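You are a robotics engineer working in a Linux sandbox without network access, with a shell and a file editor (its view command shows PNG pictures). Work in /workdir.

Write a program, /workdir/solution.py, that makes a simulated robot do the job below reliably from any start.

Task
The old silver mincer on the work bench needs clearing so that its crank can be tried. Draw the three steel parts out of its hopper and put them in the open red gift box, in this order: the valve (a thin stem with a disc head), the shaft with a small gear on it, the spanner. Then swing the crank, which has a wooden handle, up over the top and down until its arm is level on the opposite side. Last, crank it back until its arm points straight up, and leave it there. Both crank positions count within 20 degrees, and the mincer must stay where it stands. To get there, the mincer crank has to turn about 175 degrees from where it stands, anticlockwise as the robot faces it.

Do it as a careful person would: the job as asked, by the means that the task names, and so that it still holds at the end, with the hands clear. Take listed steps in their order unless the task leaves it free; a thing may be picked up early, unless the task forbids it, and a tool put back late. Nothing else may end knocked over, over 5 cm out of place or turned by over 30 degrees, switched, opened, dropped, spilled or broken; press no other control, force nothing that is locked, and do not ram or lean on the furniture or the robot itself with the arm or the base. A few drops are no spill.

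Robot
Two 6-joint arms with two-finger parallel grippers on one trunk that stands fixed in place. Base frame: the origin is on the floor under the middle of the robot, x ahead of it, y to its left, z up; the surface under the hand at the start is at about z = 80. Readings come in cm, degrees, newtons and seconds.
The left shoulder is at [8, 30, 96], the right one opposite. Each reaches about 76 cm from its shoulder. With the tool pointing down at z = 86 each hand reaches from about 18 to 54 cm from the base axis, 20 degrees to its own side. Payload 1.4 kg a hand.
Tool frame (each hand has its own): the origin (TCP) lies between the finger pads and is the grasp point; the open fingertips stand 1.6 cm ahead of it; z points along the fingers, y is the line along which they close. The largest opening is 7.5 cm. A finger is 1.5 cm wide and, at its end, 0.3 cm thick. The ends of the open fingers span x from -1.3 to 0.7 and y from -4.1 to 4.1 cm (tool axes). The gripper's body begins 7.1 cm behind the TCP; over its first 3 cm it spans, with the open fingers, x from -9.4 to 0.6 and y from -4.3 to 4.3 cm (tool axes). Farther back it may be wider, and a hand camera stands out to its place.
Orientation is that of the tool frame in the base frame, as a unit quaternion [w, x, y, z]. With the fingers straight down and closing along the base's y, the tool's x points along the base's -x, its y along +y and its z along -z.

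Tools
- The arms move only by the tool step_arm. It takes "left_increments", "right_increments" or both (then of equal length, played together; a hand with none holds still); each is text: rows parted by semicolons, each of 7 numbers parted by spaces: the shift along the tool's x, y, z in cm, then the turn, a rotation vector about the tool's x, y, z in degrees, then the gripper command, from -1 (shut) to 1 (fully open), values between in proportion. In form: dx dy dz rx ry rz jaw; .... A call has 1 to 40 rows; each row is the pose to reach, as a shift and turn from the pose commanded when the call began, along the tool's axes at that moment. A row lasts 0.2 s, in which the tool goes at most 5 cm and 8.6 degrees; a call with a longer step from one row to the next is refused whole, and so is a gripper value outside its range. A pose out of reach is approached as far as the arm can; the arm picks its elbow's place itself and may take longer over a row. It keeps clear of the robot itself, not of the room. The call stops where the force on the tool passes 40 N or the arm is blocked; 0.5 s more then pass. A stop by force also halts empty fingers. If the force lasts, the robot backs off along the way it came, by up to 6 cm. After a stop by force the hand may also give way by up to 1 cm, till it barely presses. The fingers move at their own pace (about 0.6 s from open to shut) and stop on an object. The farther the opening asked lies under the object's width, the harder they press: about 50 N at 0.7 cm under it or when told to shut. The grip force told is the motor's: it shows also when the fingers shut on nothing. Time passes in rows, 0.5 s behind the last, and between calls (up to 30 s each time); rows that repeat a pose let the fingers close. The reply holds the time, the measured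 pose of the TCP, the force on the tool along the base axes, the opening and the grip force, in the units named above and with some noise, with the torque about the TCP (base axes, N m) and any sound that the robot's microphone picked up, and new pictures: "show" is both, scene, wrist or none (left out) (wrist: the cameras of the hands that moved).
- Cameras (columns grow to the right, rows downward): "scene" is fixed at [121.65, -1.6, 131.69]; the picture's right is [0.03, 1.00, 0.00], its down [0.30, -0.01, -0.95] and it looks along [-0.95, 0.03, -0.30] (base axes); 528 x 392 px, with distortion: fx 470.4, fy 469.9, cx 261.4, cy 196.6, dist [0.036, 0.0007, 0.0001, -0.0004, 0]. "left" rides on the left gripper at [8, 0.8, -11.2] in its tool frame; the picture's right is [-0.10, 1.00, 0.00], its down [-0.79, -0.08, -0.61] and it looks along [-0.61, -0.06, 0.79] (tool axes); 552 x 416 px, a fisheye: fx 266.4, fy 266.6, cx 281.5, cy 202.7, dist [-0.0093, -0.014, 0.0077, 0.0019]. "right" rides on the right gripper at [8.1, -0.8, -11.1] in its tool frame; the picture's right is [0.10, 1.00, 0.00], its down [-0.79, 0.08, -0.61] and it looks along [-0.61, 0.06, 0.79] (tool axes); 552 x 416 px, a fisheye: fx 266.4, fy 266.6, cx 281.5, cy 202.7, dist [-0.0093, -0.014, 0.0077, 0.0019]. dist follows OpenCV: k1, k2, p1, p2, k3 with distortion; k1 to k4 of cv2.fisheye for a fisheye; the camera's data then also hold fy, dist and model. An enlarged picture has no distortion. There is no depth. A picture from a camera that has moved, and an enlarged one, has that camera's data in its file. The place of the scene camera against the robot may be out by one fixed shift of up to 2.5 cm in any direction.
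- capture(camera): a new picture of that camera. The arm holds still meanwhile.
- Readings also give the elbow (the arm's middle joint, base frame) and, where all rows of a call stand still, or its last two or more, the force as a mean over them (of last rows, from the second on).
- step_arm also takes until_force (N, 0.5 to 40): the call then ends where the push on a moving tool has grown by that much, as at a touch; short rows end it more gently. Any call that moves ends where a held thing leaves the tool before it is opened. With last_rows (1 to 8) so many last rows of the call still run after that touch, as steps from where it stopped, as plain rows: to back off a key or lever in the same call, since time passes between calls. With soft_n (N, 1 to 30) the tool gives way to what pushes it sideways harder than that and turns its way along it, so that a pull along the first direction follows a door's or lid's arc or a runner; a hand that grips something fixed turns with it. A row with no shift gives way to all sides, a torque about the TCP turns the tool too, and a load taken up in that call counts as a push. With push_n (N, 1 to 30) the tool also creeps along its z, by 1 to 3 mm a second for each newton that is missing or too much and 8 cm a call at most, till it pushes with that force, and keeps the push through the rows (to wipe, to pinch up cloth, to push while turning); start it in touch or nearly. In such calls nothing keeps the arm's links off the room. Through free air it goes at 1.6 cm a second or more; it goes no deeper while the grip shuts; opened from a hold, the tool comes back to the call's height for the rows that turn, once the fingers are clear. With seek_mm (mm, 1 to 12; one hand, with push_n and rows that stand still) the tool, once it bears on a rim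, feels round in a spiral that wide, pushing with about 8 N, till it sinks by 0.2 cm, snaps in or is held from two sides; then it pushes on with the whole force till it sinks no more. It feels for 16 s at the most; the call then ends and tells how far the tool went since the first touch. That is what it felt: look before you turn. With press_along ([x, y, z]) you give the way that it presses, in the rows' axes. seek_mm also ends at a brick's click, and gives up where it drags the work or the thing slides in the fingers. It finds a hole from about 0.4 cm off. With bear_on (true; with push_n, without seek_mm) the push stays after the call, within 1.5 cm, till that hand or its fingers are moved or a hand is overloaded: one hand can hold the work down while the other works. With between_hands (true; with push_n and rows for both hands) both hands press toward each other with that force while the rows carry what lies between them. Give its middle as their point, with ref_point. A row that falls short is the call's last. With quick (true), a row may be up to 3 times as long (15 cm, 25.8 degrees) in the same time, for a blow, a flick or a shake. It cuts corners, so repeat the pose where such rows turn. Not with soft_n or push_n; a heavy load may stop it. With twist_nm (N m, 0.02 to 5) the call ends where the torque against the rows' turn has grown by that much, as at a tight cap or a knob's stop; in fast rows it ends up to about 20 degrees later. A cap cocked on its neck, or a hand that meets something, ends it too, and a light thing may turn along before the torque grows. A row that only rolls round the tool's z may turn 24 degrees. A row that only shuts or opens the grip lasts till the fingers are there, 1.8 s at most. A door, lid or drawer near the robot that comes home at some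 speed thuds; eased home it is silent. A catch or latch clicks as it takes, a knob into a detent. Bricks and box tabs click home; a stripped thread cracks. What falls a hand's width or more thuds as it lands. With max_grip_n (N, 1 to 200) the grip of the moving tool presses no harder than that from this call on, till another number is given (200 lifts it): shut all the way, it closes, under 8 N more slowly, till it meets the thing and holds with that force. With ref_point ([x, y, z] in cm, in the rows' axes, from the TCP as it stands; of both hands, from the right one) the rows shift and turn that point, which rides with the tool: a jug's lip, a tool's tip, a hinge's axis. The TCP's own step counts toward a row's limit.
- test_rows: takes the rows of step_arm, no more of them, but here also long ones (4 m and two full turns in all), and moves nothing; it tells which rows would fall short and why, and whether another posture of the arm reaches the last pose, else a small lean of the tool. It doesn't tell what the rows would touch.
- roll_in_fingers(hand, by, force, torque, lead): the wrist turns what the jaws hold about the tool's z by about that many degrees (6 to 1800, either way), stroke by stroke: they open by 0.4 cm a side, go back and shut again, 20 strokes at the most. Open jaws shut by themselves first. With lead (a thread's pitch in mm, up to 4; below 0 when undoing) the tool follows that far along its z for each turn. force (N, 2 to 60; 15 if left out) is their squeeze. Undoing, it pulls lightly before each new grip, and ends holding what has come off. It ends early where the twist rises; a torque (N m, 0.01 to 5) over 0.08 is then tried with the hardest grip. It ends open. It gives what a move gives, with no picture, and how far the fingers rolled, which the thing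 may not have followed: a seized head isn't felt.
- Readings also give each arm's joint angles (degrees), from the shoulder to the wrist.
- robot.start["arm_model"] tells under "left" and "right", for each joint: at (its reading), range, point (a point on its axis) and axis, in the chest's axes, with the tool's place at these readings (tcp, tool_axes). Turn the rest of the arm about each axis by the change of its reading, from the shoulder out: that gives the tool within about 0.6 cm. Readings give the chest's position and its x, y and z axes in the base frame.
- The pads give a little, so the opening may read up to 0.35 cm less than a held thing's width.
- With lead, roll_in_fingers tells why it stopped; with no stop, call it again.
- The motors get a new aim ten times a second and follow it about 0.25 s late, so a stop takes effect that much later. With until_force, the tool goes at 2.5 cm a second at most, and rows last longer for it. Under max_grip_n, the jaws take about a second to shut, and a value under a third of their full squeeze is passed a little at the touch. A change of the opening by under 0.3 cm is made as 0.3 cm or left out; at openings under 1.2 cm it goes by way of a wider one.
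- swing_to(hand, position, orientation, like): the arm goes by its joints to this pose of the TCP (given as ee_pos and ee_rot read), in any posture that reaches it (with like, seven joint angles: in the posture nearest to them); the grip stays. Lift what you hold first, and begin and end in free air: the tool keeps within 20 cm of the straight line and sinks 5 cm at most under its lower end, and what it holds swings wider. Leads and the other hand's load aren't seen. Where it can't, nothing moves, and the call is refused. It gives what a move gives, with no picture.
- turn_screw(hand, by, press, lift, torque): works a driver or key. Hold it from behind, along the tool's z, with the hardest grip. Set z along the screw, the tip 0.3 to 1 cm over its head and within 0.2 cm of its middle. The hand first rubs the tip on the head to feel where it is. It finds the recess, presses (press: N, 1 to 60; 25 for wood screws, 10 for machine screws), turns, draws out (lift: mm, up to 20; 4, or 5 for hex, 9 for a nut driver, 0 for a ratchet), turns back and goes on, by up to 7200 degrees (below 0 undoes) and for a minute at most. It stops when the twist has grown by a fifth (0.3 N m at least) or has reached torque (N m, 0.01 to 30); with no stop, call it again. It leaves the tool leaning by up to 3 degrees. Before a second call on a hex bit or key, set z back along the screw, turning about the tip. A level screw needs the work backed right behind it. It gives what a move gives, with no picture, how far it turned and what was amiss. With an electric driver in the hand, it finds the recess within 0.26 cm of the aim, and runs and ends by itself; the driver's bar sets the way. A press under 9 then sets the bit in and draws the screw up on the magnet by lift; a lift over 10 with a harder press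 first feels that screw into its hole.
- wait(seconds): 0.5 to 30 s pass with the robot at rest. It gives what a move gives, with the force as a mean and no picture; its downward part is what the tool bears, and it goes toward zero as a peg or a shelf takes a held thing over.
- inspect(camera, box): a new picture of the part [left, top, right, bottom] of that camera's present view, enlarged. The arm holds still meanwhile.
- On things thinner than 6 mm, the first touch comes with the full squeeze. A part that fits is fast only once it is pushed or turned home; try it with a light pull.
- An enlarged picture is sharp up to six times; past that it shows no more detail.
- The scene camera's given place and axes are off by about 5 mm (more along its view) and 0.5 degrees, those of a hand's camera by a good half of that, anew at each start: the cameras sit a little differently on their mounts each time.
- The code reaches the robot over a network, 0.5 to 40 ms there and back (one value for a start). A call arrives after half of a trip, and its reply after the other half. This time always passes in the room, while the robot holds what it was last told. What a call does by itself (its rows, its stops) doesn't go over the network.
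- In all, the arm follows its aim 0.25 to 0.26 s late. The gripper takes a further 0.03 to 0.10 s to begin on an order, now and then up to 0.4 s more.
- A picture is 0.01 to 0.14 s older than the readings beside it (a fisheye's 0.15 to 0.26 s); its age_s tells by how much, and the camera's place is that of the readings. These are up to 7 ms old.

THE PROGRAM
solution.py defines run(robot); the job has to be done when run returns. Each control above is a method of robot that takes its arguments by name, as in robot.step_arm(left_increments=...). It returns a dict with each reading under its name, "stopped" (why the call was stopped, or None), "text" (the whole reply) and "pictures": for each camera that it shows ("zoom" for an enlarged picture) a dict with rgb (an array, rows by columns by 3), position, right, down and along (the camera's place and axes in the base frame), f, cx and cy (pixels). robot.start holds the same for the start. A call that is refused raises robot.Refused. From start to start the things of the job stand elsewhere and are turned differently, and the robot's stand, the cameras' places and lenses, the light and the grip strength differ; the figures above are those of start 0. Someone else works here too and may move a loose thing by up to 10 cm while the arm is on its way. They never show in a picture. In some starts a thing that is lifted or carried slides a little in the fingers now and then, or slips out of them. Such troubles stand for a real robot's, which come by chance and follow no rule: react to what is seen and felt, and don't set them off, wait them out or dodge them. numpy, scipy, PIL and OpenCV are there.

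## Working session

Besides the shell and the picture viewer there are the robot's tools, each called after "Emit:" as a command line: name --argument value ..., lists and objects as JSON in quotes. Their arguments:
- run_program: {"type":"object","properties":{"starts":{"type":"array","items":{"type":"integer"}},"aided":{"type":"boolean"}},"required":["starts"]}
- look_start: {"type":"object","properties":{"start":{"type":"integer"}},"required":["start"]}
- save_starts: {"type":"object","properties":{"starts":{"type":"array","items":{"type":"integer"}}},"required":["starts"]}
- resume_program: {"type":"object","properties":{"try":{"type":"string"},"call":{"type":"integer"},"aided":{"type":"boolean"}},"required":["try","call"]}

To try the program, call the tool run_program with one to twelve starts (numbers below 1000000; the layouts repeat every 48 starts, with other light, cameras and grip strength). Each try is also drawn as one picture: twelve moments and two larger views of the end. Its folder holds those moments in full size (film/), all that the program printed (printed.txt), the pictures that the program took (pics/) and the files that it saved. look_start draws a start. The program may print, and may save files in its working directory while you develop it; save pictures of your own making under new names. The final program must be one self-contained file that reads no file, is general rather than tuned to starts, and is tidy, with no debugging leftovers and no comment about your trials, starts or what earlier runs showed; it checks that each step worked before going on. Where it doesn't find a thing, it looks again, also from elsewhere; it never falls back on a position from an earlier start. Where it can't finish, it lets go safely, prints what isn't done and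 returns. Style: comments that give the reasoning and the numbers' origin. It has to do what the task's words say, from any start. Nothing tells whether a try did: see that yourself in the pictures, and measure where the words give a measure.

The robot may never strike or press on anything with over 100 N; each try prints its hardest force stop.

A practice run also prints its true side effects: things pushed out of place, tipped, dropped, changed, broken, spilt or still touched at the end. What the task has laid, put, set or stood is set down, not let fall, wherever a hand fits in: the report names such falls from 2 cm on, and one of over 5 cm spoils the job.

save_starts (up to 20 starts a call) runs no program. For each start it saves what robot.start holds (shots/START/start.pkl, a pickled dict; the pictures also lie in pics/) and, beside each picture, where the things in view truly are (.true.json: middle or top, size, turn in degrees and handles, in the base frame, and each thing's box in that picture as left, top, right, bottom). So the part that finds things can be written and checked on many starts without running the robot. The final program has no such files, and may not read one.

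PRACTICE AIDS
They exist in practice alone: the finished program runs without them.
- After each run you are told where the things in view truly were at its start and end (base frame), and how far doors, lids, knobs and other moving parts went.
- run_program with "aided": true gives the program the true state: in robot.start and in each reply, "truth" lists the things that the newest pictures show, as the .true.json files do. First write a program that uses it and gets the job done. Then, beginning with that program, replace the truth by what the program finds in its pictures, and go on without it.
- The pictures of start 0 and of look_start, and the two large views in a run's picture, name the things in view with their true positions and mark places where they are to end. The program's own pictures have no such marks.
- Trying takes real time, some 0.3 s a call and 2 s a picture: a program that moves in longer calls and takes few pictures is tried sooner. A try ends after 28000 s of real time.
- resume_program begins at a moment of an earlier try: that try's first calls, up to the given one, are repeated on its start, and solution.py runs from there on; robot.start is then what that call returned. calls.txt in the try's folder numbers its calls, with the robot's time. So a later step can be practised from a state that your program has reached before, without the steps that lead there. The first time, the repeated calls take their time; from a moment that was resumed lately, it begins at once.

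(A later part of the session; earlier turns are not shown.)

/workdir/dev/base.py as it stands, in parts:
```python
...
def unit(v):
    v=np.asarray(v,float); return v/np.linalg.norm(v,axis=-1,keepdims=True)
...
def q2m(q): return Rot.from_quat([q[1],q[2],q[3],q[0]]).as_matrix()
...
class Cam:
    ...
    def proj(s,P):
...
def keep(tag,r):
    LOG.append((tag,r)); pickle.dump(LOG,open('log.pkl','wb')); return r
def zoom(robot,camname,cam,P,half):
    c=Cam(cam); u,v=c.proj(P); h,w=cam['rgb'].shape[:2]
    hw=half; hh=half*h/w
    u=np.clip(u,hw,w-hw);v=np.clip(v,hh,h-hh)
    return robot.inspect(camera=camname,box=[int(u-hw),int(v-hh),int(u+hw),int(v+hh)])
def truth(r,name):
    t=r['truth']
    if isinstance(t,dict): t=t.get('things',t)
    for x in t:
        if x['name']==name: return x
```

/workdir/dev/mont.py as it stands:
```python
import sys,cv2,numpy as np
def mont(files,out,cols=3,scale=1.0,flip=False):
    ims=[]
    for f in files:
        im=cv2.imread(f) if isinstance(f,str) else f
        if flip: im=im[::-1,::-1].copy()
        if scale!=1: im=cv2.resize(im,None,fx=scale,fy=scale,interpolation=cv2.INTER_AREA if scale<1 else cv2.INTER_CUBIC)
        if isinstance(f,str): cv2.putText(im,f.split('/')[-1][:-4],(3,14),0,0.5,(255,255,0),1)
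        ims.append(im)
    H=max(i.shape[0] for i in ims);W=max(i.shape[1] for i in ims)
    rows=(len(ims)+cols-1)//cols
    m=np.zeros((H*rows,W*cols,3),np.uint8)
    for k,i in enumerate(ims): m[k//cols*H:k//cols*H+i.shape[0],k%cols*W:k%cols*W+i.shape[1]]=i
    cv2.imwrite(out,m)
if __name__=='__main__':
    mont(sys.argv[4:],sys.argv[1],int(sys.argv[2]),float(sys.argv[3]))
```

View /workdir/dev/m.png

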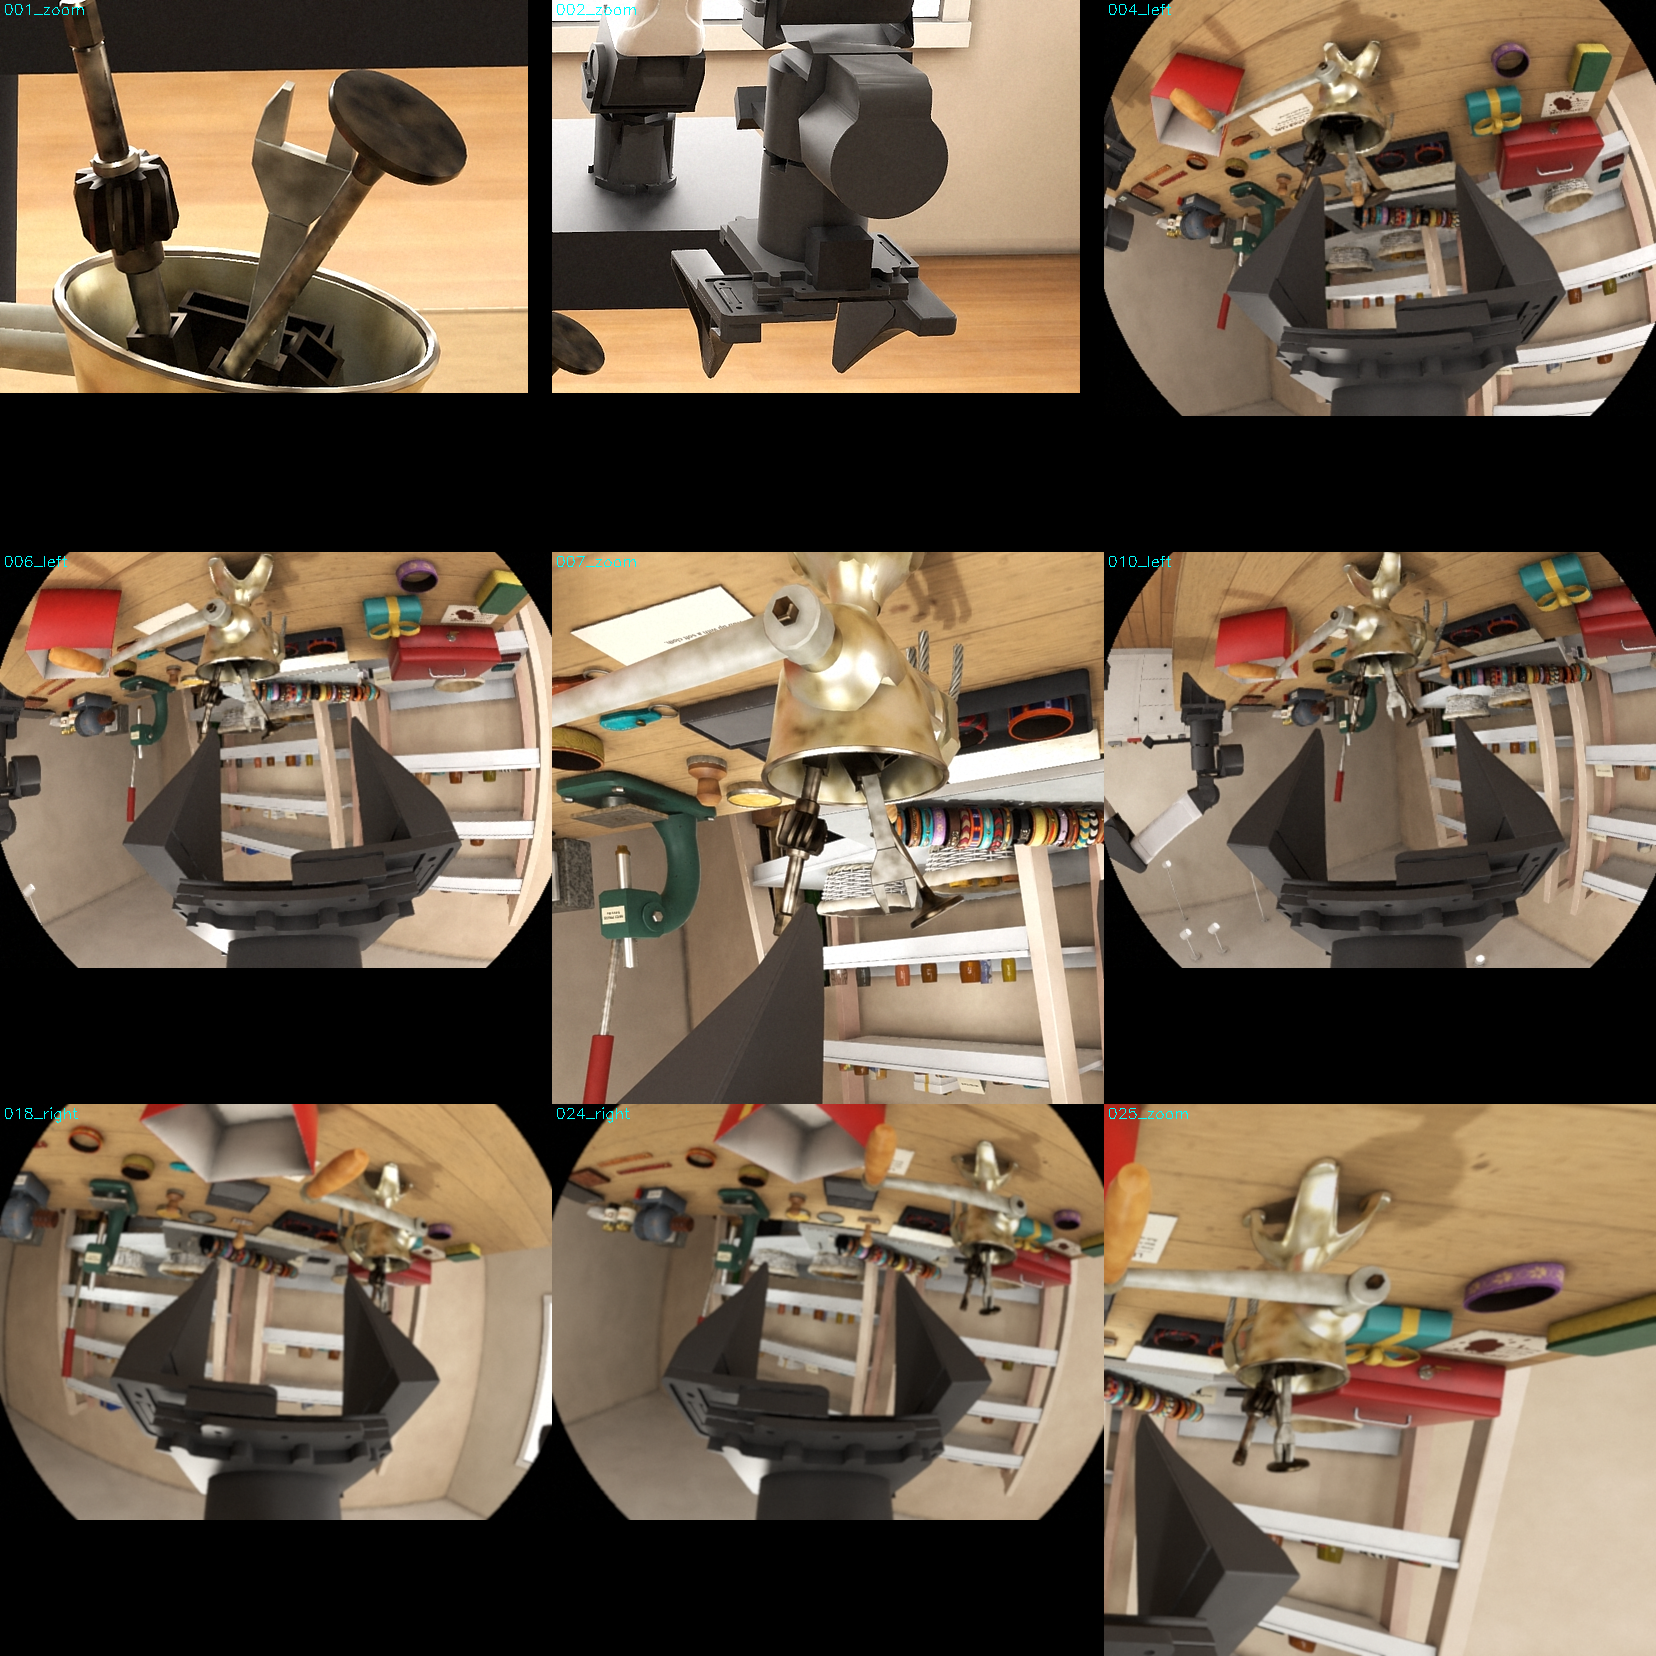

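```bash
cd /workdir; cat runs/005_start0/pics/007_zoom.json; echo; cat runs/005_start0/pics/006_left.json; echo; cat > dev/e2.py <<'EOF'
def run(robot):
    st=keep('start',robot.start)
    piv=np.array(truth(st,'mincer crank')['pivot'])
    sc=st['pictures']['scene']; c=Cam(sc)
    def z(tag,P,cm):
        half=max(44,cm*c.f/np.linalg.norm(P-c.p))
        keep(tag,zoom(robot,'scene',sc,P,half))
    z('top',piv+[6.5,-1,8],9)
    z('whole',piv+[6,-3,1],20)
    z('handle',piv+[-3,-15,1.5],8)
    z('L',np.array(st['left_ee_pos'])+[1,0,10],19)
    z('R',np.array(st['right_ee_pos'])+[1,0,10],19)
    z('Lf',np.array(st['left_ee_pos'])+[3,0,4],10)
    z('Rf',np.array(st['right_ee_pos'])+[3,0,4],10)
EOF
cat dev/base.py dev/e2.py > solution.py
```

```text
{"position": [34.67, 22.09, 105.21], "right": [0.2939, 0.9538, 0.0632], "down": [0.0054, -0.0678, 0.9977], "along": [0.9558, -0.2929, -0.0251], "f": 547.0, "cx": 398.7, "cy": 406.7, "age_s": 0.195}
{"position": [34.67, 22.09, 105.21], "right": [0.2939, 0.9538, 0.0633], "down": [0.0053, -0.0678, 0.9977], "along": [0.9558, -0.2928, -0.025], "f": 266.4, "cx": 281.5, "cy": 202.7, "fy": 266.6, "dist": [-0.0093, -0.014, 0.0077, 0.0019], "model": "fisheye", "age_s": 0.198}
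```

Emit:
run_program --starts '[43,45,18,6,27,42]' --aided true

```text
start 43: the program ran to its end; ended at 0 s after 7 calls; force stops 0; side effects: none; picture: runs/006_start43/film.png
truly, at the start (base frame, cm): engine valve middle [63.3, 0.3, 97.8], turned 65.0 degrees; gift box middle [56.0, -43.3, 84.8], turned -14.0 degrees; pinion shaft middle [59.8, -3.2, 98.0], turned 65.0 degrees; old spanner middle [62.0, 0.2, 97.5], turned 65.0 degrees; mincer crank middle [52.6, -11.6, 91.9], turned to -56.8 degrees (shut 0.0, open 360.0); strap drawer middle [55.7, -35.0, 66.9], slid to 0.0 (shut 0.0, open 32.0); ribbon bracelet middle [67.5, 24.0, 81.1], turned -90.0 degrees; tag drawer middle [55.7, 15.5, 66.9], slid to 0.0 (shut 0.0, open 32.0); leather key fob middle [70.0, -30.9, 80.3], turned -90.0 degrees; brown fob key ring middle [70.0, -26.8, 80.3], turned to -0.1 degrees (shut -120.0, open 120.0); care card middle [68.5, -17.2, 80.1], turned -90.0 degrees; sponge middle [70.0, 40.0, 81.6]; corded bracelet middle [70.0, -49.0, 80.8], turned -90.0 degrees; mincer ornament middle [65.8, -0.1, 87.8], turned 90.0 degrees; leather key fob middle [76.5, -30.9, 80.3], turned -90.0 degrees; ribbon bracelet middle [77.5, -40.0, 81.2], turned -90.0 degrees
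truly, at the end (base frame, cm): engine valve middle [63.3, 0.3, 97.8], turned 65.0 degrees; gift box middle [56.0, -43.3, 84.8], turned -14.0 degrees; pinion shaft middle [59.8, -3.2, 98.0], turned 65.0 degrees; old spanner middle [62.0, 0.2, 97.5], turned 65.0 degrees; mincer crank middle [52.6, -11.6, 91.9], turned to -56.8 degrees (shut 0.0, open 360.0); strap drawer middle [55.7, -35.0, 66.9], slid to 0.0 (shut 0.0, open 32.0); ribbon bracelet middle [67.5, 24.0, 81.1], turned -90.0 degrees; tag drawer middle [55.7, 15.5, 66.9], slid to 0.0 (shut 0.0, open 32.0); leather key fob middle [70.0, -30.9, 80.3], turned -90.0 degrees; brown fob key ring middle [70.0, -26.8, 80.3], turned to -0.1 degrees (shut -120.0, open 120.0); care card middle [68.5, -17.2, 80.1], turned -90.0 degrees; sponge middle [70.0, 40.0, 81.6]; corded bracelet middle [70.0, -49.0, 80.8], turned -90.0 degrees; mincer ornament middle [65.8, -0.1, 87.8], turned 90.0 degrees; leather key fob middle [76.5, -30.9, 80.3], turned -90.0 degrees; ribbon bracelet middle [77.5, -40.0, 81.2], turned -90.0 degrees
truly, parts that move: mincer crank turns from 0 (shut) to 360 (open) degrees: -56.8 at the start, -56.8 to -56.8 on the way, -56.8 at the end; strap drawer slides from 0 (shut) to 320 (open) mm: 0 at the start, 0 to 0 on the way, 0 at the end; tag drawer slides from 0 (shut) to 320 (open) mm: 0 at the start, 0 to 0 on the way, 0 at the end; brown fob key ring turns from -120 (shut) to 120 (open) degrees: -0.1 at the start, -0.1 to -0.1 on the way, -0.1 at the end; brown fob rivet slides from 0 (shut) to 3 (open) mm: 0 at the start, 0 to 0 on the way, 0 at the end; teal fob rivet slides from 0 (shut) to 3 (open) mm: 0 at the start, 0 to 0 on the way, 0 at the end

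start 45: the program ran to its end; ended at 0 s after 7 calls; force stops 0; side effects: none; picture: runs/006_start45/film.png
truly, at the start (base frame, cm): engine valve middle [73.3, 0.3, 97.8], turned 65.0 degrees; gift box middle [62.5, -39.8, 84.8], turned 115.0 degrees; pinion shaft middle [69.8, -3.2, 98.0], turned 65.0 degrees; old spanner middle [72.0, 0.2, 97.5], turned 65.0 degrees; mincer crank middle [62.6, -11.6, 91.9], turned to -56.8 degrees (shut 0.0, open 360.0); strap drawer middle [65.7, -35.0, 66.9], slid to 0.0 (shut 0.0, open 32.0); tag drawer middle [65.7, 15.5, 66.9], slid to 0.0 (shut 0.0, open 32.0); ribbon bracelet middle [77.5, 24.0, 81.1], turned -90.0 degrees; leather key fob middle [80.0, -30.9, 80.3], turned -90.0 degrees; brown fob key ring middle [80.0, -26.8, 80.3], turned to -0.1 degrees (shut -120.0, open 120.0); care card middle [78.5, -17.2, 80.1], turned -90.0 degrees; sponge middle [80.0, 40.0, 81.6]; mincer ornament middle [75.8, -0.1, 87.8], turned 90.0 degrees
truly, at the end (base frame, cm): engine valve middle [73.3, 0.3, 97.8], turned 65.0 degrees; gift box middle [62.5, -39.8, 84.8], turned 115.0 degrees; pinion shaft middle [69.8, -3.2, 98.0], turned 65.0 degrees; old spanner middle [72.0, 0.2, 97.5], turned 65.0 degrees; mincer crank middle [62.6, -11.6, 91.9], turned to -56.8 degrees (shut 0.0, open 360.0); strap drawer middle [65.7, -35.0, 66.9], slid to 0.0 (shut 0.0, open 32.0); tag drawer middle [65.7, 15.5, 66.9], slid to 0.0 (shut 0.0, open 32.0); ribbon bracelet middle [77.5, 24.0, 81.1], turned -90.0 degrees; leather key fob middle [80.0, -30.9, 80.3], turned -90.0 degrees; brown fob key ring middle [80.0, -26.8, 80.3], turned to -0.1 degrees (shut -120.0, open 120.0); care card middle [78.5,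 -17.2, 80.1], turned -90.0 degrees; sponge middle [80.0, 40.0, 81.6]; mincer ornament middle [75.8, -0.1, 87.8], turned 90.0 degrees
truly, parts that move: mincer crank turns from 0 (shut) to 360 (open) degrees: -56.8 at the start, -56.8 to -56.8 on the way, -56.8 at the end; strap drawer slides from 0 (shut) to 320 (open) mm: 0 at the start, 0 to 0 on the way, 0 at the end; tag drawer slides from 0 (shut) to 320 (open) mm: 0 at the start, 0 to 0 on the way, 0 at the end; brown fob key ring turns from -120 (shut) to 120 (open) degrees: -0.1 at the start, -0.1 to -0.1 on the way, -0.1 at the end

start 18: the program ran to its end; ended at 0 s after 7 calls; force stops 0; side effects: none; picture: runs/006_start18/film.png
truly, at the start (base frame, cm): engine valve middle [68.3, 10.3, 97.8], turned 65.0 degrees; gift box middle [56.5, -15.1, 84.8], turned 1.0 degrees; pinion shaft middle [64.8, 6.8, 98.0], turned 65.0 degrees; old spanner middle [67.0, 10.2, 97.5], turned 65.0 degrees; mincer crank middle [57.6, -1.6, 91.9], turned to -56.8 degrees (shut 0.0, open 360.0); strap drawer middle [60.7, -25.0, 66.9], slid to 0.0 (shut 0.0, open 32.0); tag drawer middle [60.7, 25.5, 66.9], slid to 0.0 (shut 0.0, open 32.0); ribbon bracelet middle [72.5, 34.0, 81.1], turned -90.0 degrees; mincer ornament middle [70.8, 9.9, 87.8], turned 90.0 degrees; leather key fob middle [75.0, -20.9, 80.3], turned -90.0 degrees; mincer ring nut middle [72.3, 10.1, 90.7], turned to 0.0 degrees (shut 0.0, open 120.0); brown fob key ring middle [75.0, -16.8, 80.3], turned to -0.1 degrees (shut -120.0, open 120.0); sponge middle [75.0, 50.0, 81.6]; care card middle [73.5, -7.2, 80.1], turned -90.0 degrees; ribbon bracelet middle [82.5, -30.0, 81.2], turned -90.0 degrees; leather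 key fob middle [81.5, -20.9, 80.3], turned -90.0 degrees
truly, at the end (base frame, cm): engine valve middle [68.3, 10.3, 97.8], turned 65.0 degrees; gift box middle [56.5, -15.1, 84.8], turned 1.0 degrees; pinion shaft middle [64.8, 6.8, 98.0], turned 65.0 degrees; old spanner middle [67.0, 10.2, 97.5], turned 65.0 degrees; mincer crank middle [57.6, -1.6, 91.9], turned to -56.8 degrees (shut 0.0, open 360.0); strap drawer middle [60.7, -25.0, 66.9], slid to 0.0 (shut 0.0, open 32.0); tag drawer middle [60.7, 25.5, 66.9], slid to 0.0 (shut 0.0, open 32.0); ribbon bracelet middle [72.5, 34.0, 81.1], turned -90.0 degrees; mincer ornament middle [70.8, 9.9, 87.8], turned 90.0 degrees; leather key fob middle [75.0, -20.9, 80.3], turned -90.0 degrees; mincer ring nut middle [72.3, 10.1, 90.7], turned to 0.0 degrees (shut 0.0, open 120.0); brown fob key ring middle [75.0, -16.8, 80.3], turned to -0.1 degrees (shut -120.0, open 120.0); sponge middle [75.0, 50.0, 81.6]; care card middle [73.5, -7.2, 80.1], turned -90.0 degrees; ribbon bracelet middle [82.5, -30.0, 81.2], turned -90.0 degrees; leather key fob middle [81.5, -20.9, 80.3], turned -90.0 degrees
truly, parts that move: mincer crank turns from 0 (shut) to 360 (open) degrees: -56.8 at the start, -56.8 to -56.8 on the way, -56.8 at the end; strap drawer slides from 0 (shut) to 320 (open) mm: 0 at the start, 0 to 0 on the way, 0 at the end; tag drawer slides from 0 (shut) to 320 (open) mm: 0 at the start, 0 to 0 on the way, 0 at the end; mincer ring nut turns from 0 (shut) to 120 (open) degrees: 0 at the start, 0 to 0 on the way, 0 at the end; brown fob key ring turns from -120 (shut) to 120 (open) degrees: -0.1 at the start, -0.1 to -0.1 on the way, -0.1 at the end

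start 6: the program ran to its end; ended at 0 s after 7 calls; force stops 0; side effects: none; picture: runs/006_start6/film.png
truly, at the start (base frame, cm): engine valve middle [68.3, 5.3, 97.8], turned 65.0 degrees; gift box middle [58.2, -25.1, 84.8], turned -54.0 degrees; pinion shaft middle [64.8, 1.8, 98.0], turned 65.0 degrees; old spanner middle [67.0, 5.2, 97.5], turned 65.0 degrees; mincer crank middle [57.6, -6.6, 91.9], turned to -56.8 degrees (shut 0.0, open 360.0); strap drawer middle [60.7, -30.0, 66.9], slid to 0.0 (shut 0.0, open 32.0); tag drawer middle [60.7, 20.5, 66.9], slid to 0.0 (shut 0.0, open 32.0); ribbon bracelet middle [72.5, 29.0, 81.1], turned -90.0 degrees; leather key fob middle [75.0, -25.9, 80.3], turned -90.0 degrees; mincer ornament middle [70.8, 4.9, 87.8], turned 90.0 degrees; care card middle [73.5, -12.2, 80.1], turned -90.0 degrees; sponge middle [75.0, 45.0, 81.6]; mincer ring nut middle [72.3, 5.1, 90.7], turned to 0.0 degrees (shut 0.0, open 120.0); leather key fob middle [81.5, -25.9, 80.3], turned -90.0 degrees; ribbon bracelet middle [82.5, -35.0, 81.2], turned -90.0 degrees
truly, at the end (base frame, cm): engine valve middle [68.3, 5.3, 97.8], turned 65.0 degrees; gift box middle [58.2, -25.1, 84.8], turned -54.0 degrees; pinion shaft middle [64.8, 1.8, 98.0], turned 65.0 degrees; old spanner middle [67.0, 5.2, 97.5], turned 65.0 degrees; mincer crank middle [57.6, -6.6, 91.9], turned to -56.8 degrees (shut 0.0, open 360.0); strap drawer middle [60.7, -30.0, 66.9], slid to 0.0 (shut 0.0, open 32.0); tag drawer middle [60.7, 20.5, 66.9], slid to 0.0 (shut 0.0, open 32.0); ribbon bracelet middle [72.5, 29.0, 81.1], turned -90.0 degrees; leather key fob middle [75.0, -25.9, 80.3], turned -90.0 degrees; mincer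 ornament middle [70.8, 4.9, 87.8], turned 90.0 degrees; care card middle [73.5, -12.2, 80.1], turned -90.0 degrees; sponge middle [75.0, 45.0, 81.6]; mincer ring nut middle [72.3, 5.1, 90.7], turned to 0.0 degrees (shut 0.0, open 120.0); leather key fob middle [81.5, -25.9, 80.3], turned -90.0 degrees; ribbon bracelet middle [82.5, -35.0, 81.2], turned -90.0 degrees
truly, parts that move: mincer crank turns from 0 (shut) to 360 (open) degrees: -56.8 at the start, -56.8 to -56.8 on the way, -56.8 at the end; strap drawer slides from 0 (shut) to 320 (open) mm: 0 at the start, 0 to 0 on the way, 0 at the end; tag drawer slides from 0 (shut) to 320 (open) mm: 0 at the start, 0 to 0 on the way, 0 at the end; mincer ring nut turns from 0 (shut) to 120 (open) degrees: 0 at the start, 0 to 0 on the way, 0 at the end

start 27: the program ran to its end; ended at 0 s after 7 calls; force stops 0; side effects: none; picture: runs/006_start27/film.png
truly, at the start (base frame, cm): engine valve middle [68.3, 10.3, 97.8], turned 65.0 degrees; gift box middle [57.3, -36.4, 84.8], turned 64.0 degrees; pinion shaft middle [64.8, 6.8, 98.0], turned 65.0 degrees; old spanner middle [67.0, 10.2, 97.5], turned 65.0 degrees; mincer crank middle [57.6, -1.6, 91.9], turned to -56.8 degrees (shut 0.0, open 360.0); strap drawer middle [60.7, -25.0, 66.9], slid to 0.0 (shut 0.0, open 32.0); tag drawer middle [60.7, 25.5, 66.9], slid to 0.0 (shut 0.0, open 32.0); ribbon bracelet middle [72.5, 34.0, 81.1], turned -90.0 degrees; mincer ornament middle [70.8, 9.9, 87.8], turned 90.0 degrees; corded bracelet middle [75.0, -39.0, 80.8], turned -90.0 degrees; leather key fob middle [75.0, -20.9, 80.3], turned -90.0 degrees; mincer ring nut middle [72.3, 10.1, 90.7], turned to 0.0 degrees (shut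 0.0, open 120.0); sponge middle [75.0, 50.0, 81.6]; care card middle [73.5, -7.2, 80.1], turned -90.0 degrees; ribbon bracelet middle [82.5, -30.0, 81.2], turned -90.0 degrees; leather key fob middle [81.5, -20.9, 80.3], turned -90.0 degrees
truly, at the end (base frame, cm): engine valve middle [68.3, 10.3, 97.8], turned 65.0 degrees; gift box middle [57.3, -36.4, 84.8], turned 64.0 degrees; pinion shaft middle [64.8, 6.8, 98.0], turned 65.0 degrees; old spanner middle [67.0, 10.2, 97.5], turned 65.0 degrees; mincer crank middle [57.6, -1.6, 91.9], turned to -56.8 degrees (shut 0.0, open 360.0); strap drawer middle [60.7, -25.0, 66.9], slid to 0.0 (shut 0.0, open 32.0); tag drawer middle [60.7, 25.5, 66.9], slid to 0.0 (shut 0.0, open 32.0); ribbon bracelet middle [72.5, 34.0, 81.1], turned -90.0 degrees; mincer ornament middle [70.8, 9.9, 87.8], turned 90.0 degrees; corded bracelet middle [75.0, -39.0, 80.8], turned -90.0 degrees; leather key fob middle [75.0, -20.9, 80.3], turned -90.0 degrees; mincer ring nut middle [72.3, 10.1, 90.7], turned to 0.0 degrees (shut 0.0, open 120.0); sponge middle [75.0, 50.0, 81.6]; care card middle [73.5, -7.2, 80.1], turned -90.0 degrees; ribbon bracelet middle [82.5, -30.0, 81.2], turned -90.0 degrees; leather key fob middle [81.5, -20.9, 80.3], turned -90.0 degrees
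truly, parts that move: mincer crank turns from 0 (shut) to 360 (open) degrees: -56.8 at the start, -56.8 to -56.8 on the way, -56.8 at the end; strap drawer slides from 0 (shut) to 320 (open) mm: 0 at the start, 0 to 0 on the way, 0 at the end; tag drawer slides from 0 (shut) to 320 (open) mm: 0 at the start, 0 to 0 on the way, 0 at the end; mincer ring nut turns from 0 (shut) to 120 (open) degrees: 0 at the start, 0 to 0 on the way, 0 at the end; brown fob rivet slides from 0 (shut) to 3 (open) mm: 0 at the start, 0 to 0 on the way, 0 at the end; brown fob key ring turns from -120 (shut) to 120 (open) degrees: -0.1 at the start, -0.1 to -0.1 on the way, -0.1 at the end

start 42: the program ran to its end; ended at 0 s after 7 calls; force stops 0; side effects: none; picture: runs/006_start42/film.png
truly, at the start (base frame, cm): engine valve middle [63.3, 10.3, 97.8], turned 65.0 degrees; gift box middle [51.4, -16.2, 84.8], turned 4.0 degrees; pinion shaft middle [59.8, 6.8, 98.0], turned 65.0 degrees; old spanner middle [62.0, 10.2, 97.5], turned 65.0 degrees; mincer crank middle [52.6, -1.6, 91.9], turned to -56.8 degrees (shut 0.0, open 360.0); strap drawer middle [55.7, -25.0, 66.9], slid to 0.0 (shut 0.0, open 32.0); tag drawer middle [55.7, 25.5, 66.9], slid to 0.0 (shut 0.0, open 32.0); ribbon bracelet middle [67.5, 34.0, 81.1], turned -90.0 degrees; mincer ornament middle [65.8, 9.9, 87.8], turned 90.0 degrees; leather key fob middle [70.0, -20.9, 80.3], turned -90.0 degrees; brown fob key ring middle [70.0, -16.8, 80.3], turned to -0.1 degrees (shut -120.0, open 120.0); mincer ring nut middle [67.3, 10.1, 90.7], turned to 0.0 degrees (shut 0.0, open 120.0); sponge middle [70.0, 50.0, 81.6]; care card middle [68.5, -7.2, 80.1], turned -90.0 degrees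; ribbon bracelet middle [77.5, -30.0, 81.2], turned -90.0 degrees; leather key fob middle [76.5, -20.9, 80.3], turned -90.0 degrees
truly, at the end (base frame, cm): engine valve middle [63.3, 10.3, 97.8], turned 65.0 degrees; gift box middle [51.4, -16.2, 84.8], turned 4.0 degrees; pinion shaft middle [59.8, 6.8, 98.0], turned 65.0 degrees; old spanner middle [62.0, 10.2, 97.5], turned 65.0 degrees; mincer crank middle [52.6, -1.6, 91.9], turned to -56.8 degrees (shut 0.0, open 360.0); strap drawer middle [55.7, -25.0, 66.9], slid to 0.0 (shut 0.0, open 32.0); tag drawer middle [55.7, 25.5, 66.9], slid to 0.0 (shut 0.0, open 32.0); ribbon bracelet middle [67.5, 34.0, 81.1], turned -90.0 degrees; mincer ornament middle [65.8, 9.9, 87.8], turned 90.0 degrees; leather key fob middle [70.0, -20.9, 80.3], turned -90.0 degrees; brown fob key ring middle [70.0, -16.8, 80.3], turned to -0.1 degrees (shut -120.0, open 120.0); mincer ring nut middle [67.3, 10.1, 90.7], turned to 0.0 degrees (shut 0.0, open 120.0); sponge middle [70.0, 50.0, 81.6]; care card middle [68.5, -7.2, 80.1], turned -90.0 degrees; ribbon bracelet middle [77.5, -30.0, 81.2], turned -90.0 degrees; leather key fob middle [76.5, -20.9, 80.3], turned -90.0 degrees
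truly, parts that move: mincer crank turns from 0 (shut) to 360 (open) degrees: -56.8 at the start, -56.8 to -56.8 on the way, -56.8 at the end; strap drawer slides from 0 (shut) to 320 (open) mm: 0 at the start, 0 to 0 on the way, 0 at the end; tag drawer slides from 0 (shut) to 320 (open) mm: 0 at the start, 0 to 0 on the way, 0 at the end; brown fob key ring turns from -120 (shut) to 120 (open) degrees: -0.1 at the start, -0.1 to -0.1 on the way, -0.1 at the end; mincer ring nut turns from 0 (shut) to 120 (open) degrees: 0 at the start, 0 to 0 on the way, 0 at the end
```

```bash
cd /workdir; python3 -c "
import sys; sys.path.insert(0,'dev')
from mont import mont
mont([f'runs/006_start{s}/pics/001_zoom.png' for s in (43,45,18,6,27,42)],'dev/m.png',3)
mont([f'runs/006_start{s}/pics/00{k}_zoom.png' for s,k in ((43,2),(45,2),(18,2),(43,3),(18,3),(6,3))],'dev/m2.png',3)
"
```

```text
(no output)
```

View /workdir/dev/m.png

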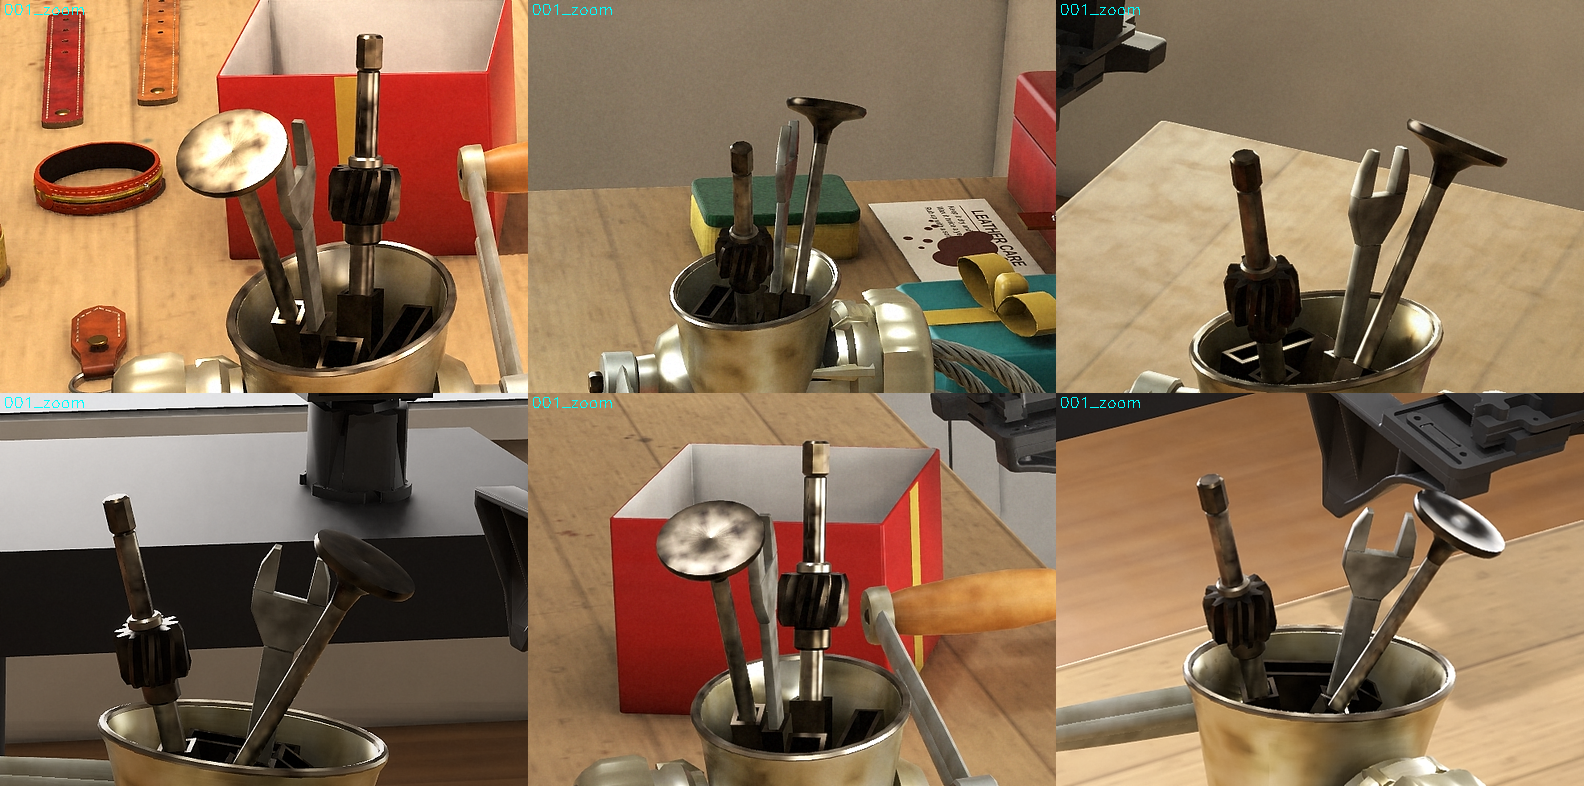

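View /workdir/dev/m2.png

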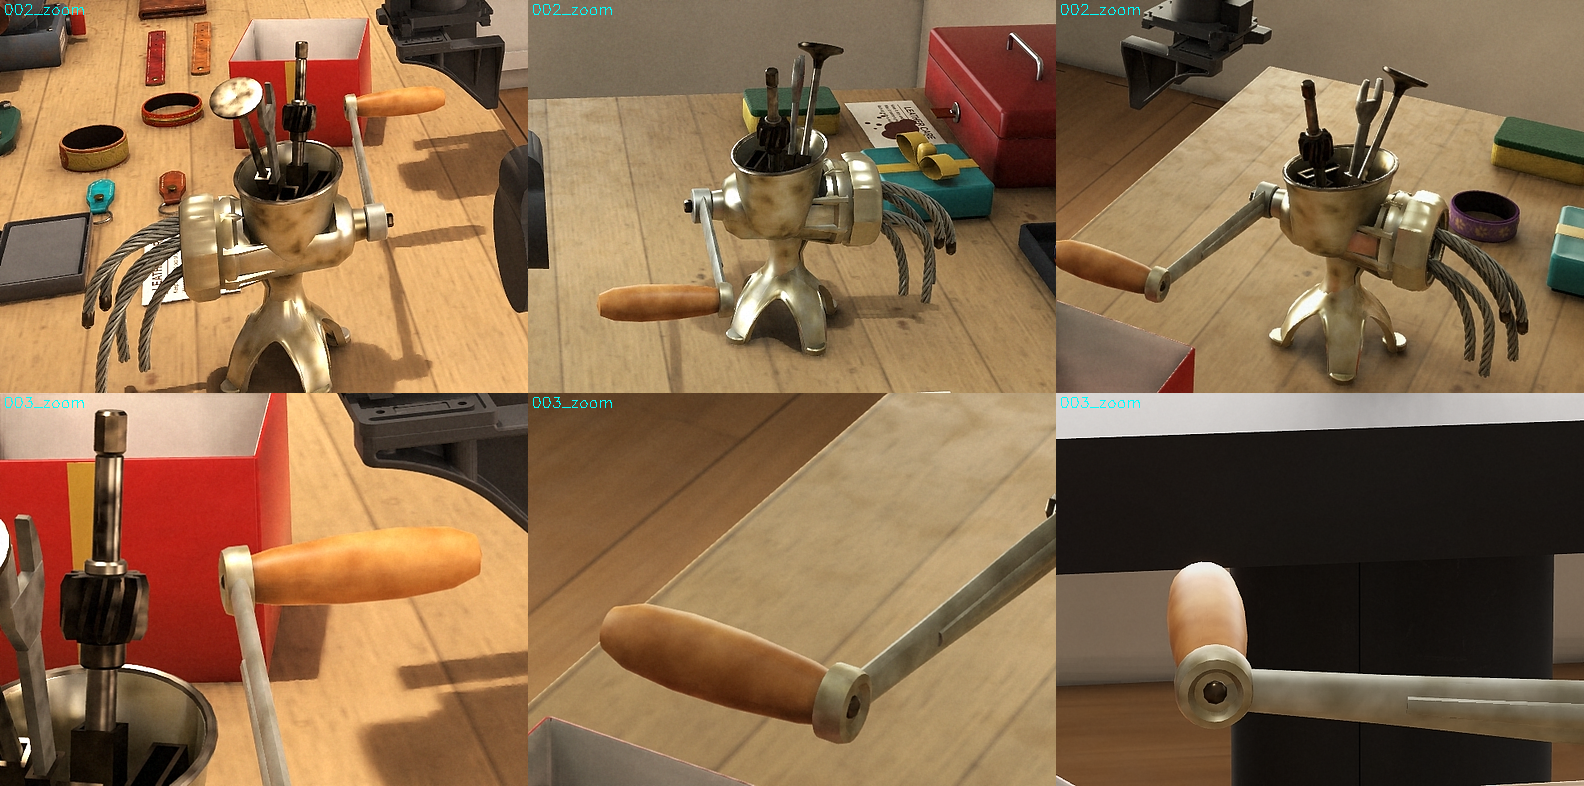

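```bash
cd /workdir; cat > dev/tri.py <<'EOF'
import sys; sys.path.insert(0,'dev')
from base import *
from scipy.optimize import least_squares
S=[43,45,18,6,27,42]
logs={s:dict(pickle.load(open(f'runs/006_start{s}/log.pkl','rb'))) for s in S}
piv={s:np.array(truth(logs[s]['start'],'mincer crank')['pivot']) for s in S}
def cam(s,t): return Cam(logs[s][t]['pictures']['zoom'])
obs={ # name: [(start,tag,u,v)]
'shaft_top':[(43,'top',369,37),(45,'top',213,144),(18,'top',188,155),(6,'top',116,104),(27,'top',288,50),(42,'top',155,87)],
'gear_collar_top':[(43,'top',366,160),(45,'top',215,229),(18,'top',201,264),(6,'top',145,226),(27,'top',286,173),(42,'top',179,190)],
'valve_top':[(43,'top',232,152),(45,'top',298,104),(18,'top',402,142),(6,'top',365,172),(27,'top',182,145),(42,'top',403,128)],
'valve_sock':[(43,'top',289,313),(45,'top',271,291),(18,'top',311,368),(27,'top',220,322),(42,'top',280,313)],
'sp_tipA':[(43,'top',299,121),(18,'top',316,150),(6,'top',276,152),(42,'top',312,116),(27,'top',237,124)],
'sp_tipB':[(18,'top',346,148),(42,'top',351,118),(45,'top',266,123)],
'sp_neck':[(18,'top',310,244),(6,'top',281,257),(42,'top',312,205),(43,'top',300,232)],
'rim':[(43,'top',341,307),(45,'top',227,288),(18,'top',260,343),(6,'top',243,346),(27,'top',272,313),(42,'top',263,282)],
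'handle_end':[(43,'handle',480,160),(18,'handle',77,240),(6,'handle',151,178),(45,'whole',71,302)],
'nut':[(18,'handle',326,314),(6,'handle',159,298),(43,'handle',226,190)],
'hubnut':[(43,'whole',391,219),(45,'whole',160,205)],
}
names=list(obs)
def res(x):
    P=x[:3*len(names)].reshape(-1,3); D=x[3*len(names):].reshape(-1,3); r=[]
    for n,p in zip(names,P):
        for s,t,u,v in obs[n]:
            r+=list((cam(s,t).proj(p+piv[s]+D[S.index(s)])-[u,v])/2)
    r+=list(D.ravel()/1.5)
    g=lambda n:P[names.index(n)]
    # anchor: shaft centre and valve centre from truth
    a=unit(g('shaft_top')-g('gear_collar_top')); r+=list((g('shaft_top')-a*5.65-[4.6,-3.3,7.3])/0.1)
    a=unit(g('valve_top')-g('valve_sock')); r+=list((g('valve_top')-a*5.4-[8.1,.2,7.1])/0.1)
    return np.array(r)
x0=np.r_[np.tile([5,0,7.],len(names)),np.zeros(3*len(S))]
o=least_squares(res,x0,loss='soft_l1')
P=o.x[:3*len(names)].reshape(-1,3);D=o.x[3*len(names):].reshape(-1,3)
for n,p in zip(names,P): print(n,p.round(2),[ (cam(s,t).proj(p+piv[s]+D[S.index(s)])-[u,v]).round(0).tolist() for s,t,u,v in obs[n]])
print(D.round(2))
g=lambda n:P[names.index(n)]
for a in (unit(g('shaft_top')-g('gear_collar_top')),unit(g('valve_top')-g('valve_sock')),unit((g('sp_tipA')+g('sp_tipB'))/2-g('sp_neck'))): print(a.round(3),np.degrees(np.arccos(a[2])),np.degrees(np.arctan2(a[1],a[0])))
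pickle.dump(dict(zip(S,D)),open('dev/shift.pkl','wb'))
EOF
python3 dev/tri.py; python3 -c "
import sys; sys.path.insert(0,'dev')
from mont import mont
mont([f'runs/006_start{s}/pics/00{k}_zoom.png' for s,k in ((45,5),(45,7),(43,4),(6,4),(6,6),(18,5))],'dev/m.png',3)
"
```

```text
/workdir/dev/base.py:5: RuntimeWarning: invalid value encountered in divide
  v=np.asarray(v,float); return v/np.linalg.norm(v,axis=-1,keepdims=True)
Traceback (most recent call last):
  File "/workdir/dev/tri.py", line 34, in <module>
    o=least_squares(res,x0,loss='soft_l1')
ValueError: Residuals are not finite in the initial point.
```

View /workdir/dev/m.png

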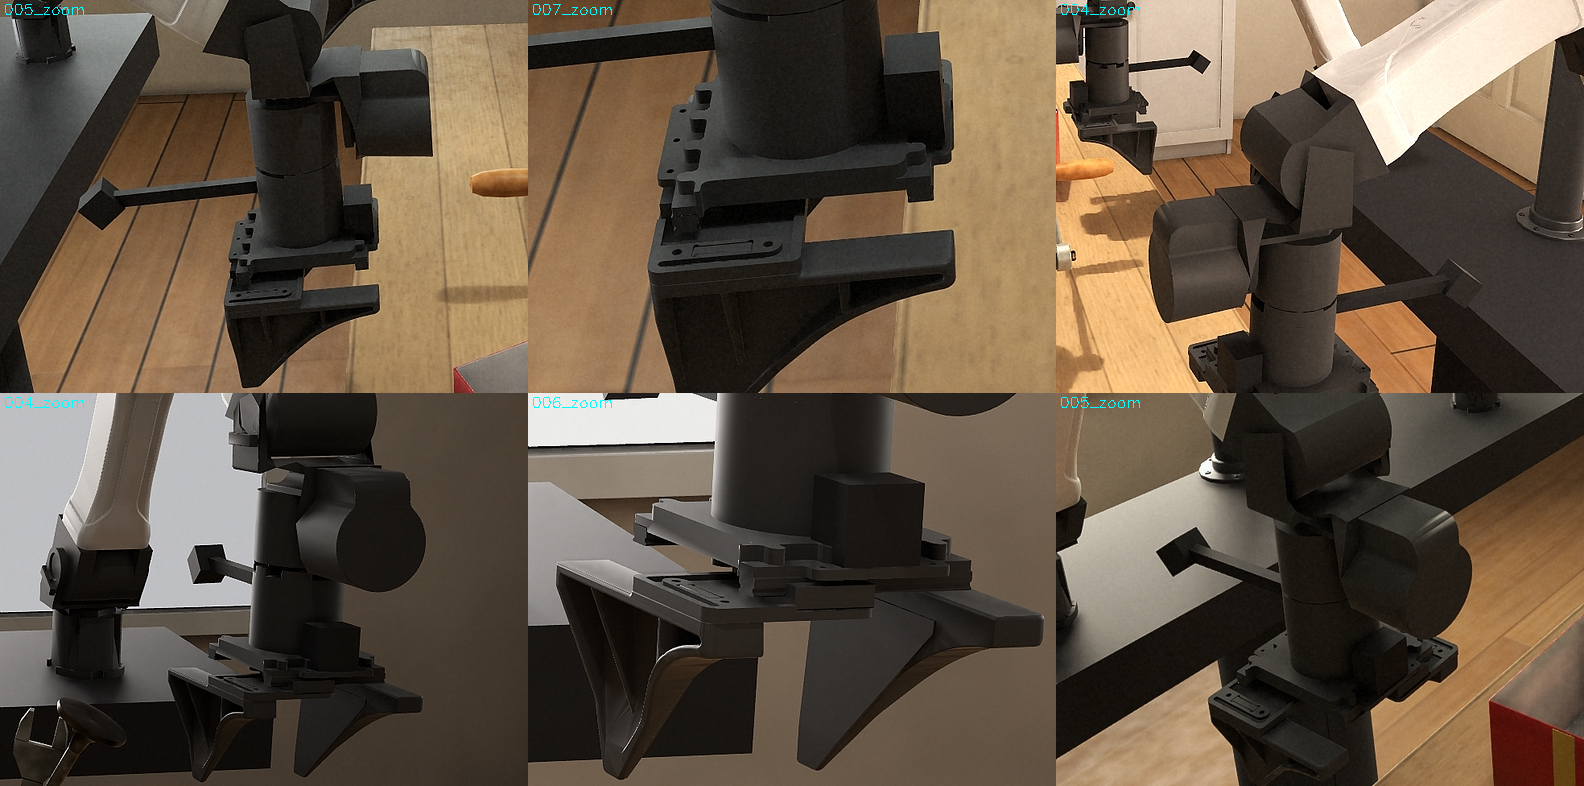

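```bash
cd /workdir; sed -i 's/x0=np.r_\[np.tile(\[5,0,7.\],len(names)),/x0=np.r_[np.tile([5,0,7.],len(names))+np.random.RandomState(0).randn(3*len(names)),/' dev/tri.py; python3 dev/tri.py; cat > dev/grid.py <<'EOF'
import sys; sys.path.insert(0,'dev')
from base import *
from mont import mont
def gridview(s,tag,side,plane,off,sh=0):
    lg=dict(pickle.load(open(f'runs/006_start{s}/log.pkl','rb'))); st=lg['start']
    D=pickle.load(open('dev/shift.pkl','rb'))[s]
    c=Cam(lg[tag]['pictures']['zoom']); p=np.array(st[side+'_ee_pos'])+D+sh;R=q2m(st[side+'_ee_rot'])
    im=(255*(c.rgb/255.)**0.6).astype(np.uint8)[...,::-1].copy(); k=1.6; im=cv2.resize(im,None,fx=k,fy=k)
    def P(a,z): return p+R@(np.array([a,off,z]) if plane=='xz' else np.array([off,a,z]))
    rng=range(-14,13,2) if plane=='xz' else range(-10,11,2)
    for a in rng:
        u=c.proj([P(a,-22),P(a,2)])*k; cv2.line(im,tuple(u[0].astype(int)),tuple(u[1].astype(int)),(0,255,255) if a==0 else (255,255,0),1)
        cv2.putText(im,str(a),tuple((c.proj(P(a,-2))*k).astype(int)),0,0.4,(0,0,255),1)
    for z in range(-22,3,2):
        u=c.proj([P(rng[0],z),P(rng[-1],z)])*k; cv2.line(im,tuple(u[0].astype(int)),tuple(u[1].astype(int)),(0,255,255) if z==0 else (255,255,0),1)
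        cv2.putText(im,str(z),tuple((c.proj(P(2,z))*k).astype(int)),0,0.4,(0,255,0),1)
    return im
mont([gridview(45,'R','right','xz',-7.5),gridview(6,'Rf','right','yz',0)],'dev/m.png',2)
EOF
python3 dev/grid.py
```

```text
shaft_top [ 4.08 -4.51 12.8 ] [[-1.0, -1.0], [-0.0, 0.0], [-0.0, 1.0], [1.0, -0.0], [1.0, 0.0], [0.0, -0.0]]
gear_collar_top [ 4.5  -3.57  8.66] [[-0.0, 0.0], [-0.0, 1.0], [1.0, 1.0], [-0.0, -1.0], [1.0, 0.0], [-1.0, -0.0]]
valve_top [ 9.07  2.36 11.89] [[-1.0, 1.0], [1.0, 3.0], [-0.0, -3.0], [-0.0, -2.0], [0.0, 1.0], [0.0, -0.0]]
valve_sock [ 7.55 -1.01  4.54] [[-1.0, 1.0], [-1.0, 2.0], [-4.0, -2.0], [-2.0, -1.0], [1.0, 0.0]]
sp_tipA [ 6.85  0.17 11.81] [[-0.0, 1.0], [-0.0, 0.0], [0.0, 1.0], [-0.0, -0.0], [0.0, -2.0]]
sp_tipB [ 7.46  1.41 11.58] [[-1.0, -1.0], [0.0, 3.0], [0.0, -2.0]]
sp_neck [6.94 0.43 8.24] [[2.0, 2.0], [1.0, 1.0], [-0.0, -0.0], [4.0, -5.0]]
rim [ 5.78 -0.54  4.73] [[2.0, 1.0], [1.0, -2.0], [1.0, -0.0], [-3.0, 1.0], [-0.0, 1.0], [-0.0, -1.0]]
handle_end [ -9.05 -17.05   1.91] [[0.0, -0.0], [1.0, -1.0], [-2.0, 8.0], [-4.0, -3.0]]
nut [ -0.44 -17.08   1.94] [[-1.0, 5.0], [2.0, -1.0], [-1.0, -1.0]]
hubnut [-1.15 -0.11  0.13] [[-0.0, 0.0], [-0.0, -0.0]]
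[[-1.5  -0.54 -1.02]
 [-0.6  -0.15 -0.84]
 [ 0.91 -0.6  -1.96]
 [ 0.69 -1.21 -1.89]
 [ 0.6  -0.82 -0.94]
 [ 0.3  -0.06 -0.42]]
[-0.097 -0.221  0.97 ] 13.98079775632235 -113.71021153493288
[0.184 0.41  0.893] 26.715218936515914 65.78885405134275
[0.061 0.102 0.993] 6.847238476359299 59.11660901683874
```

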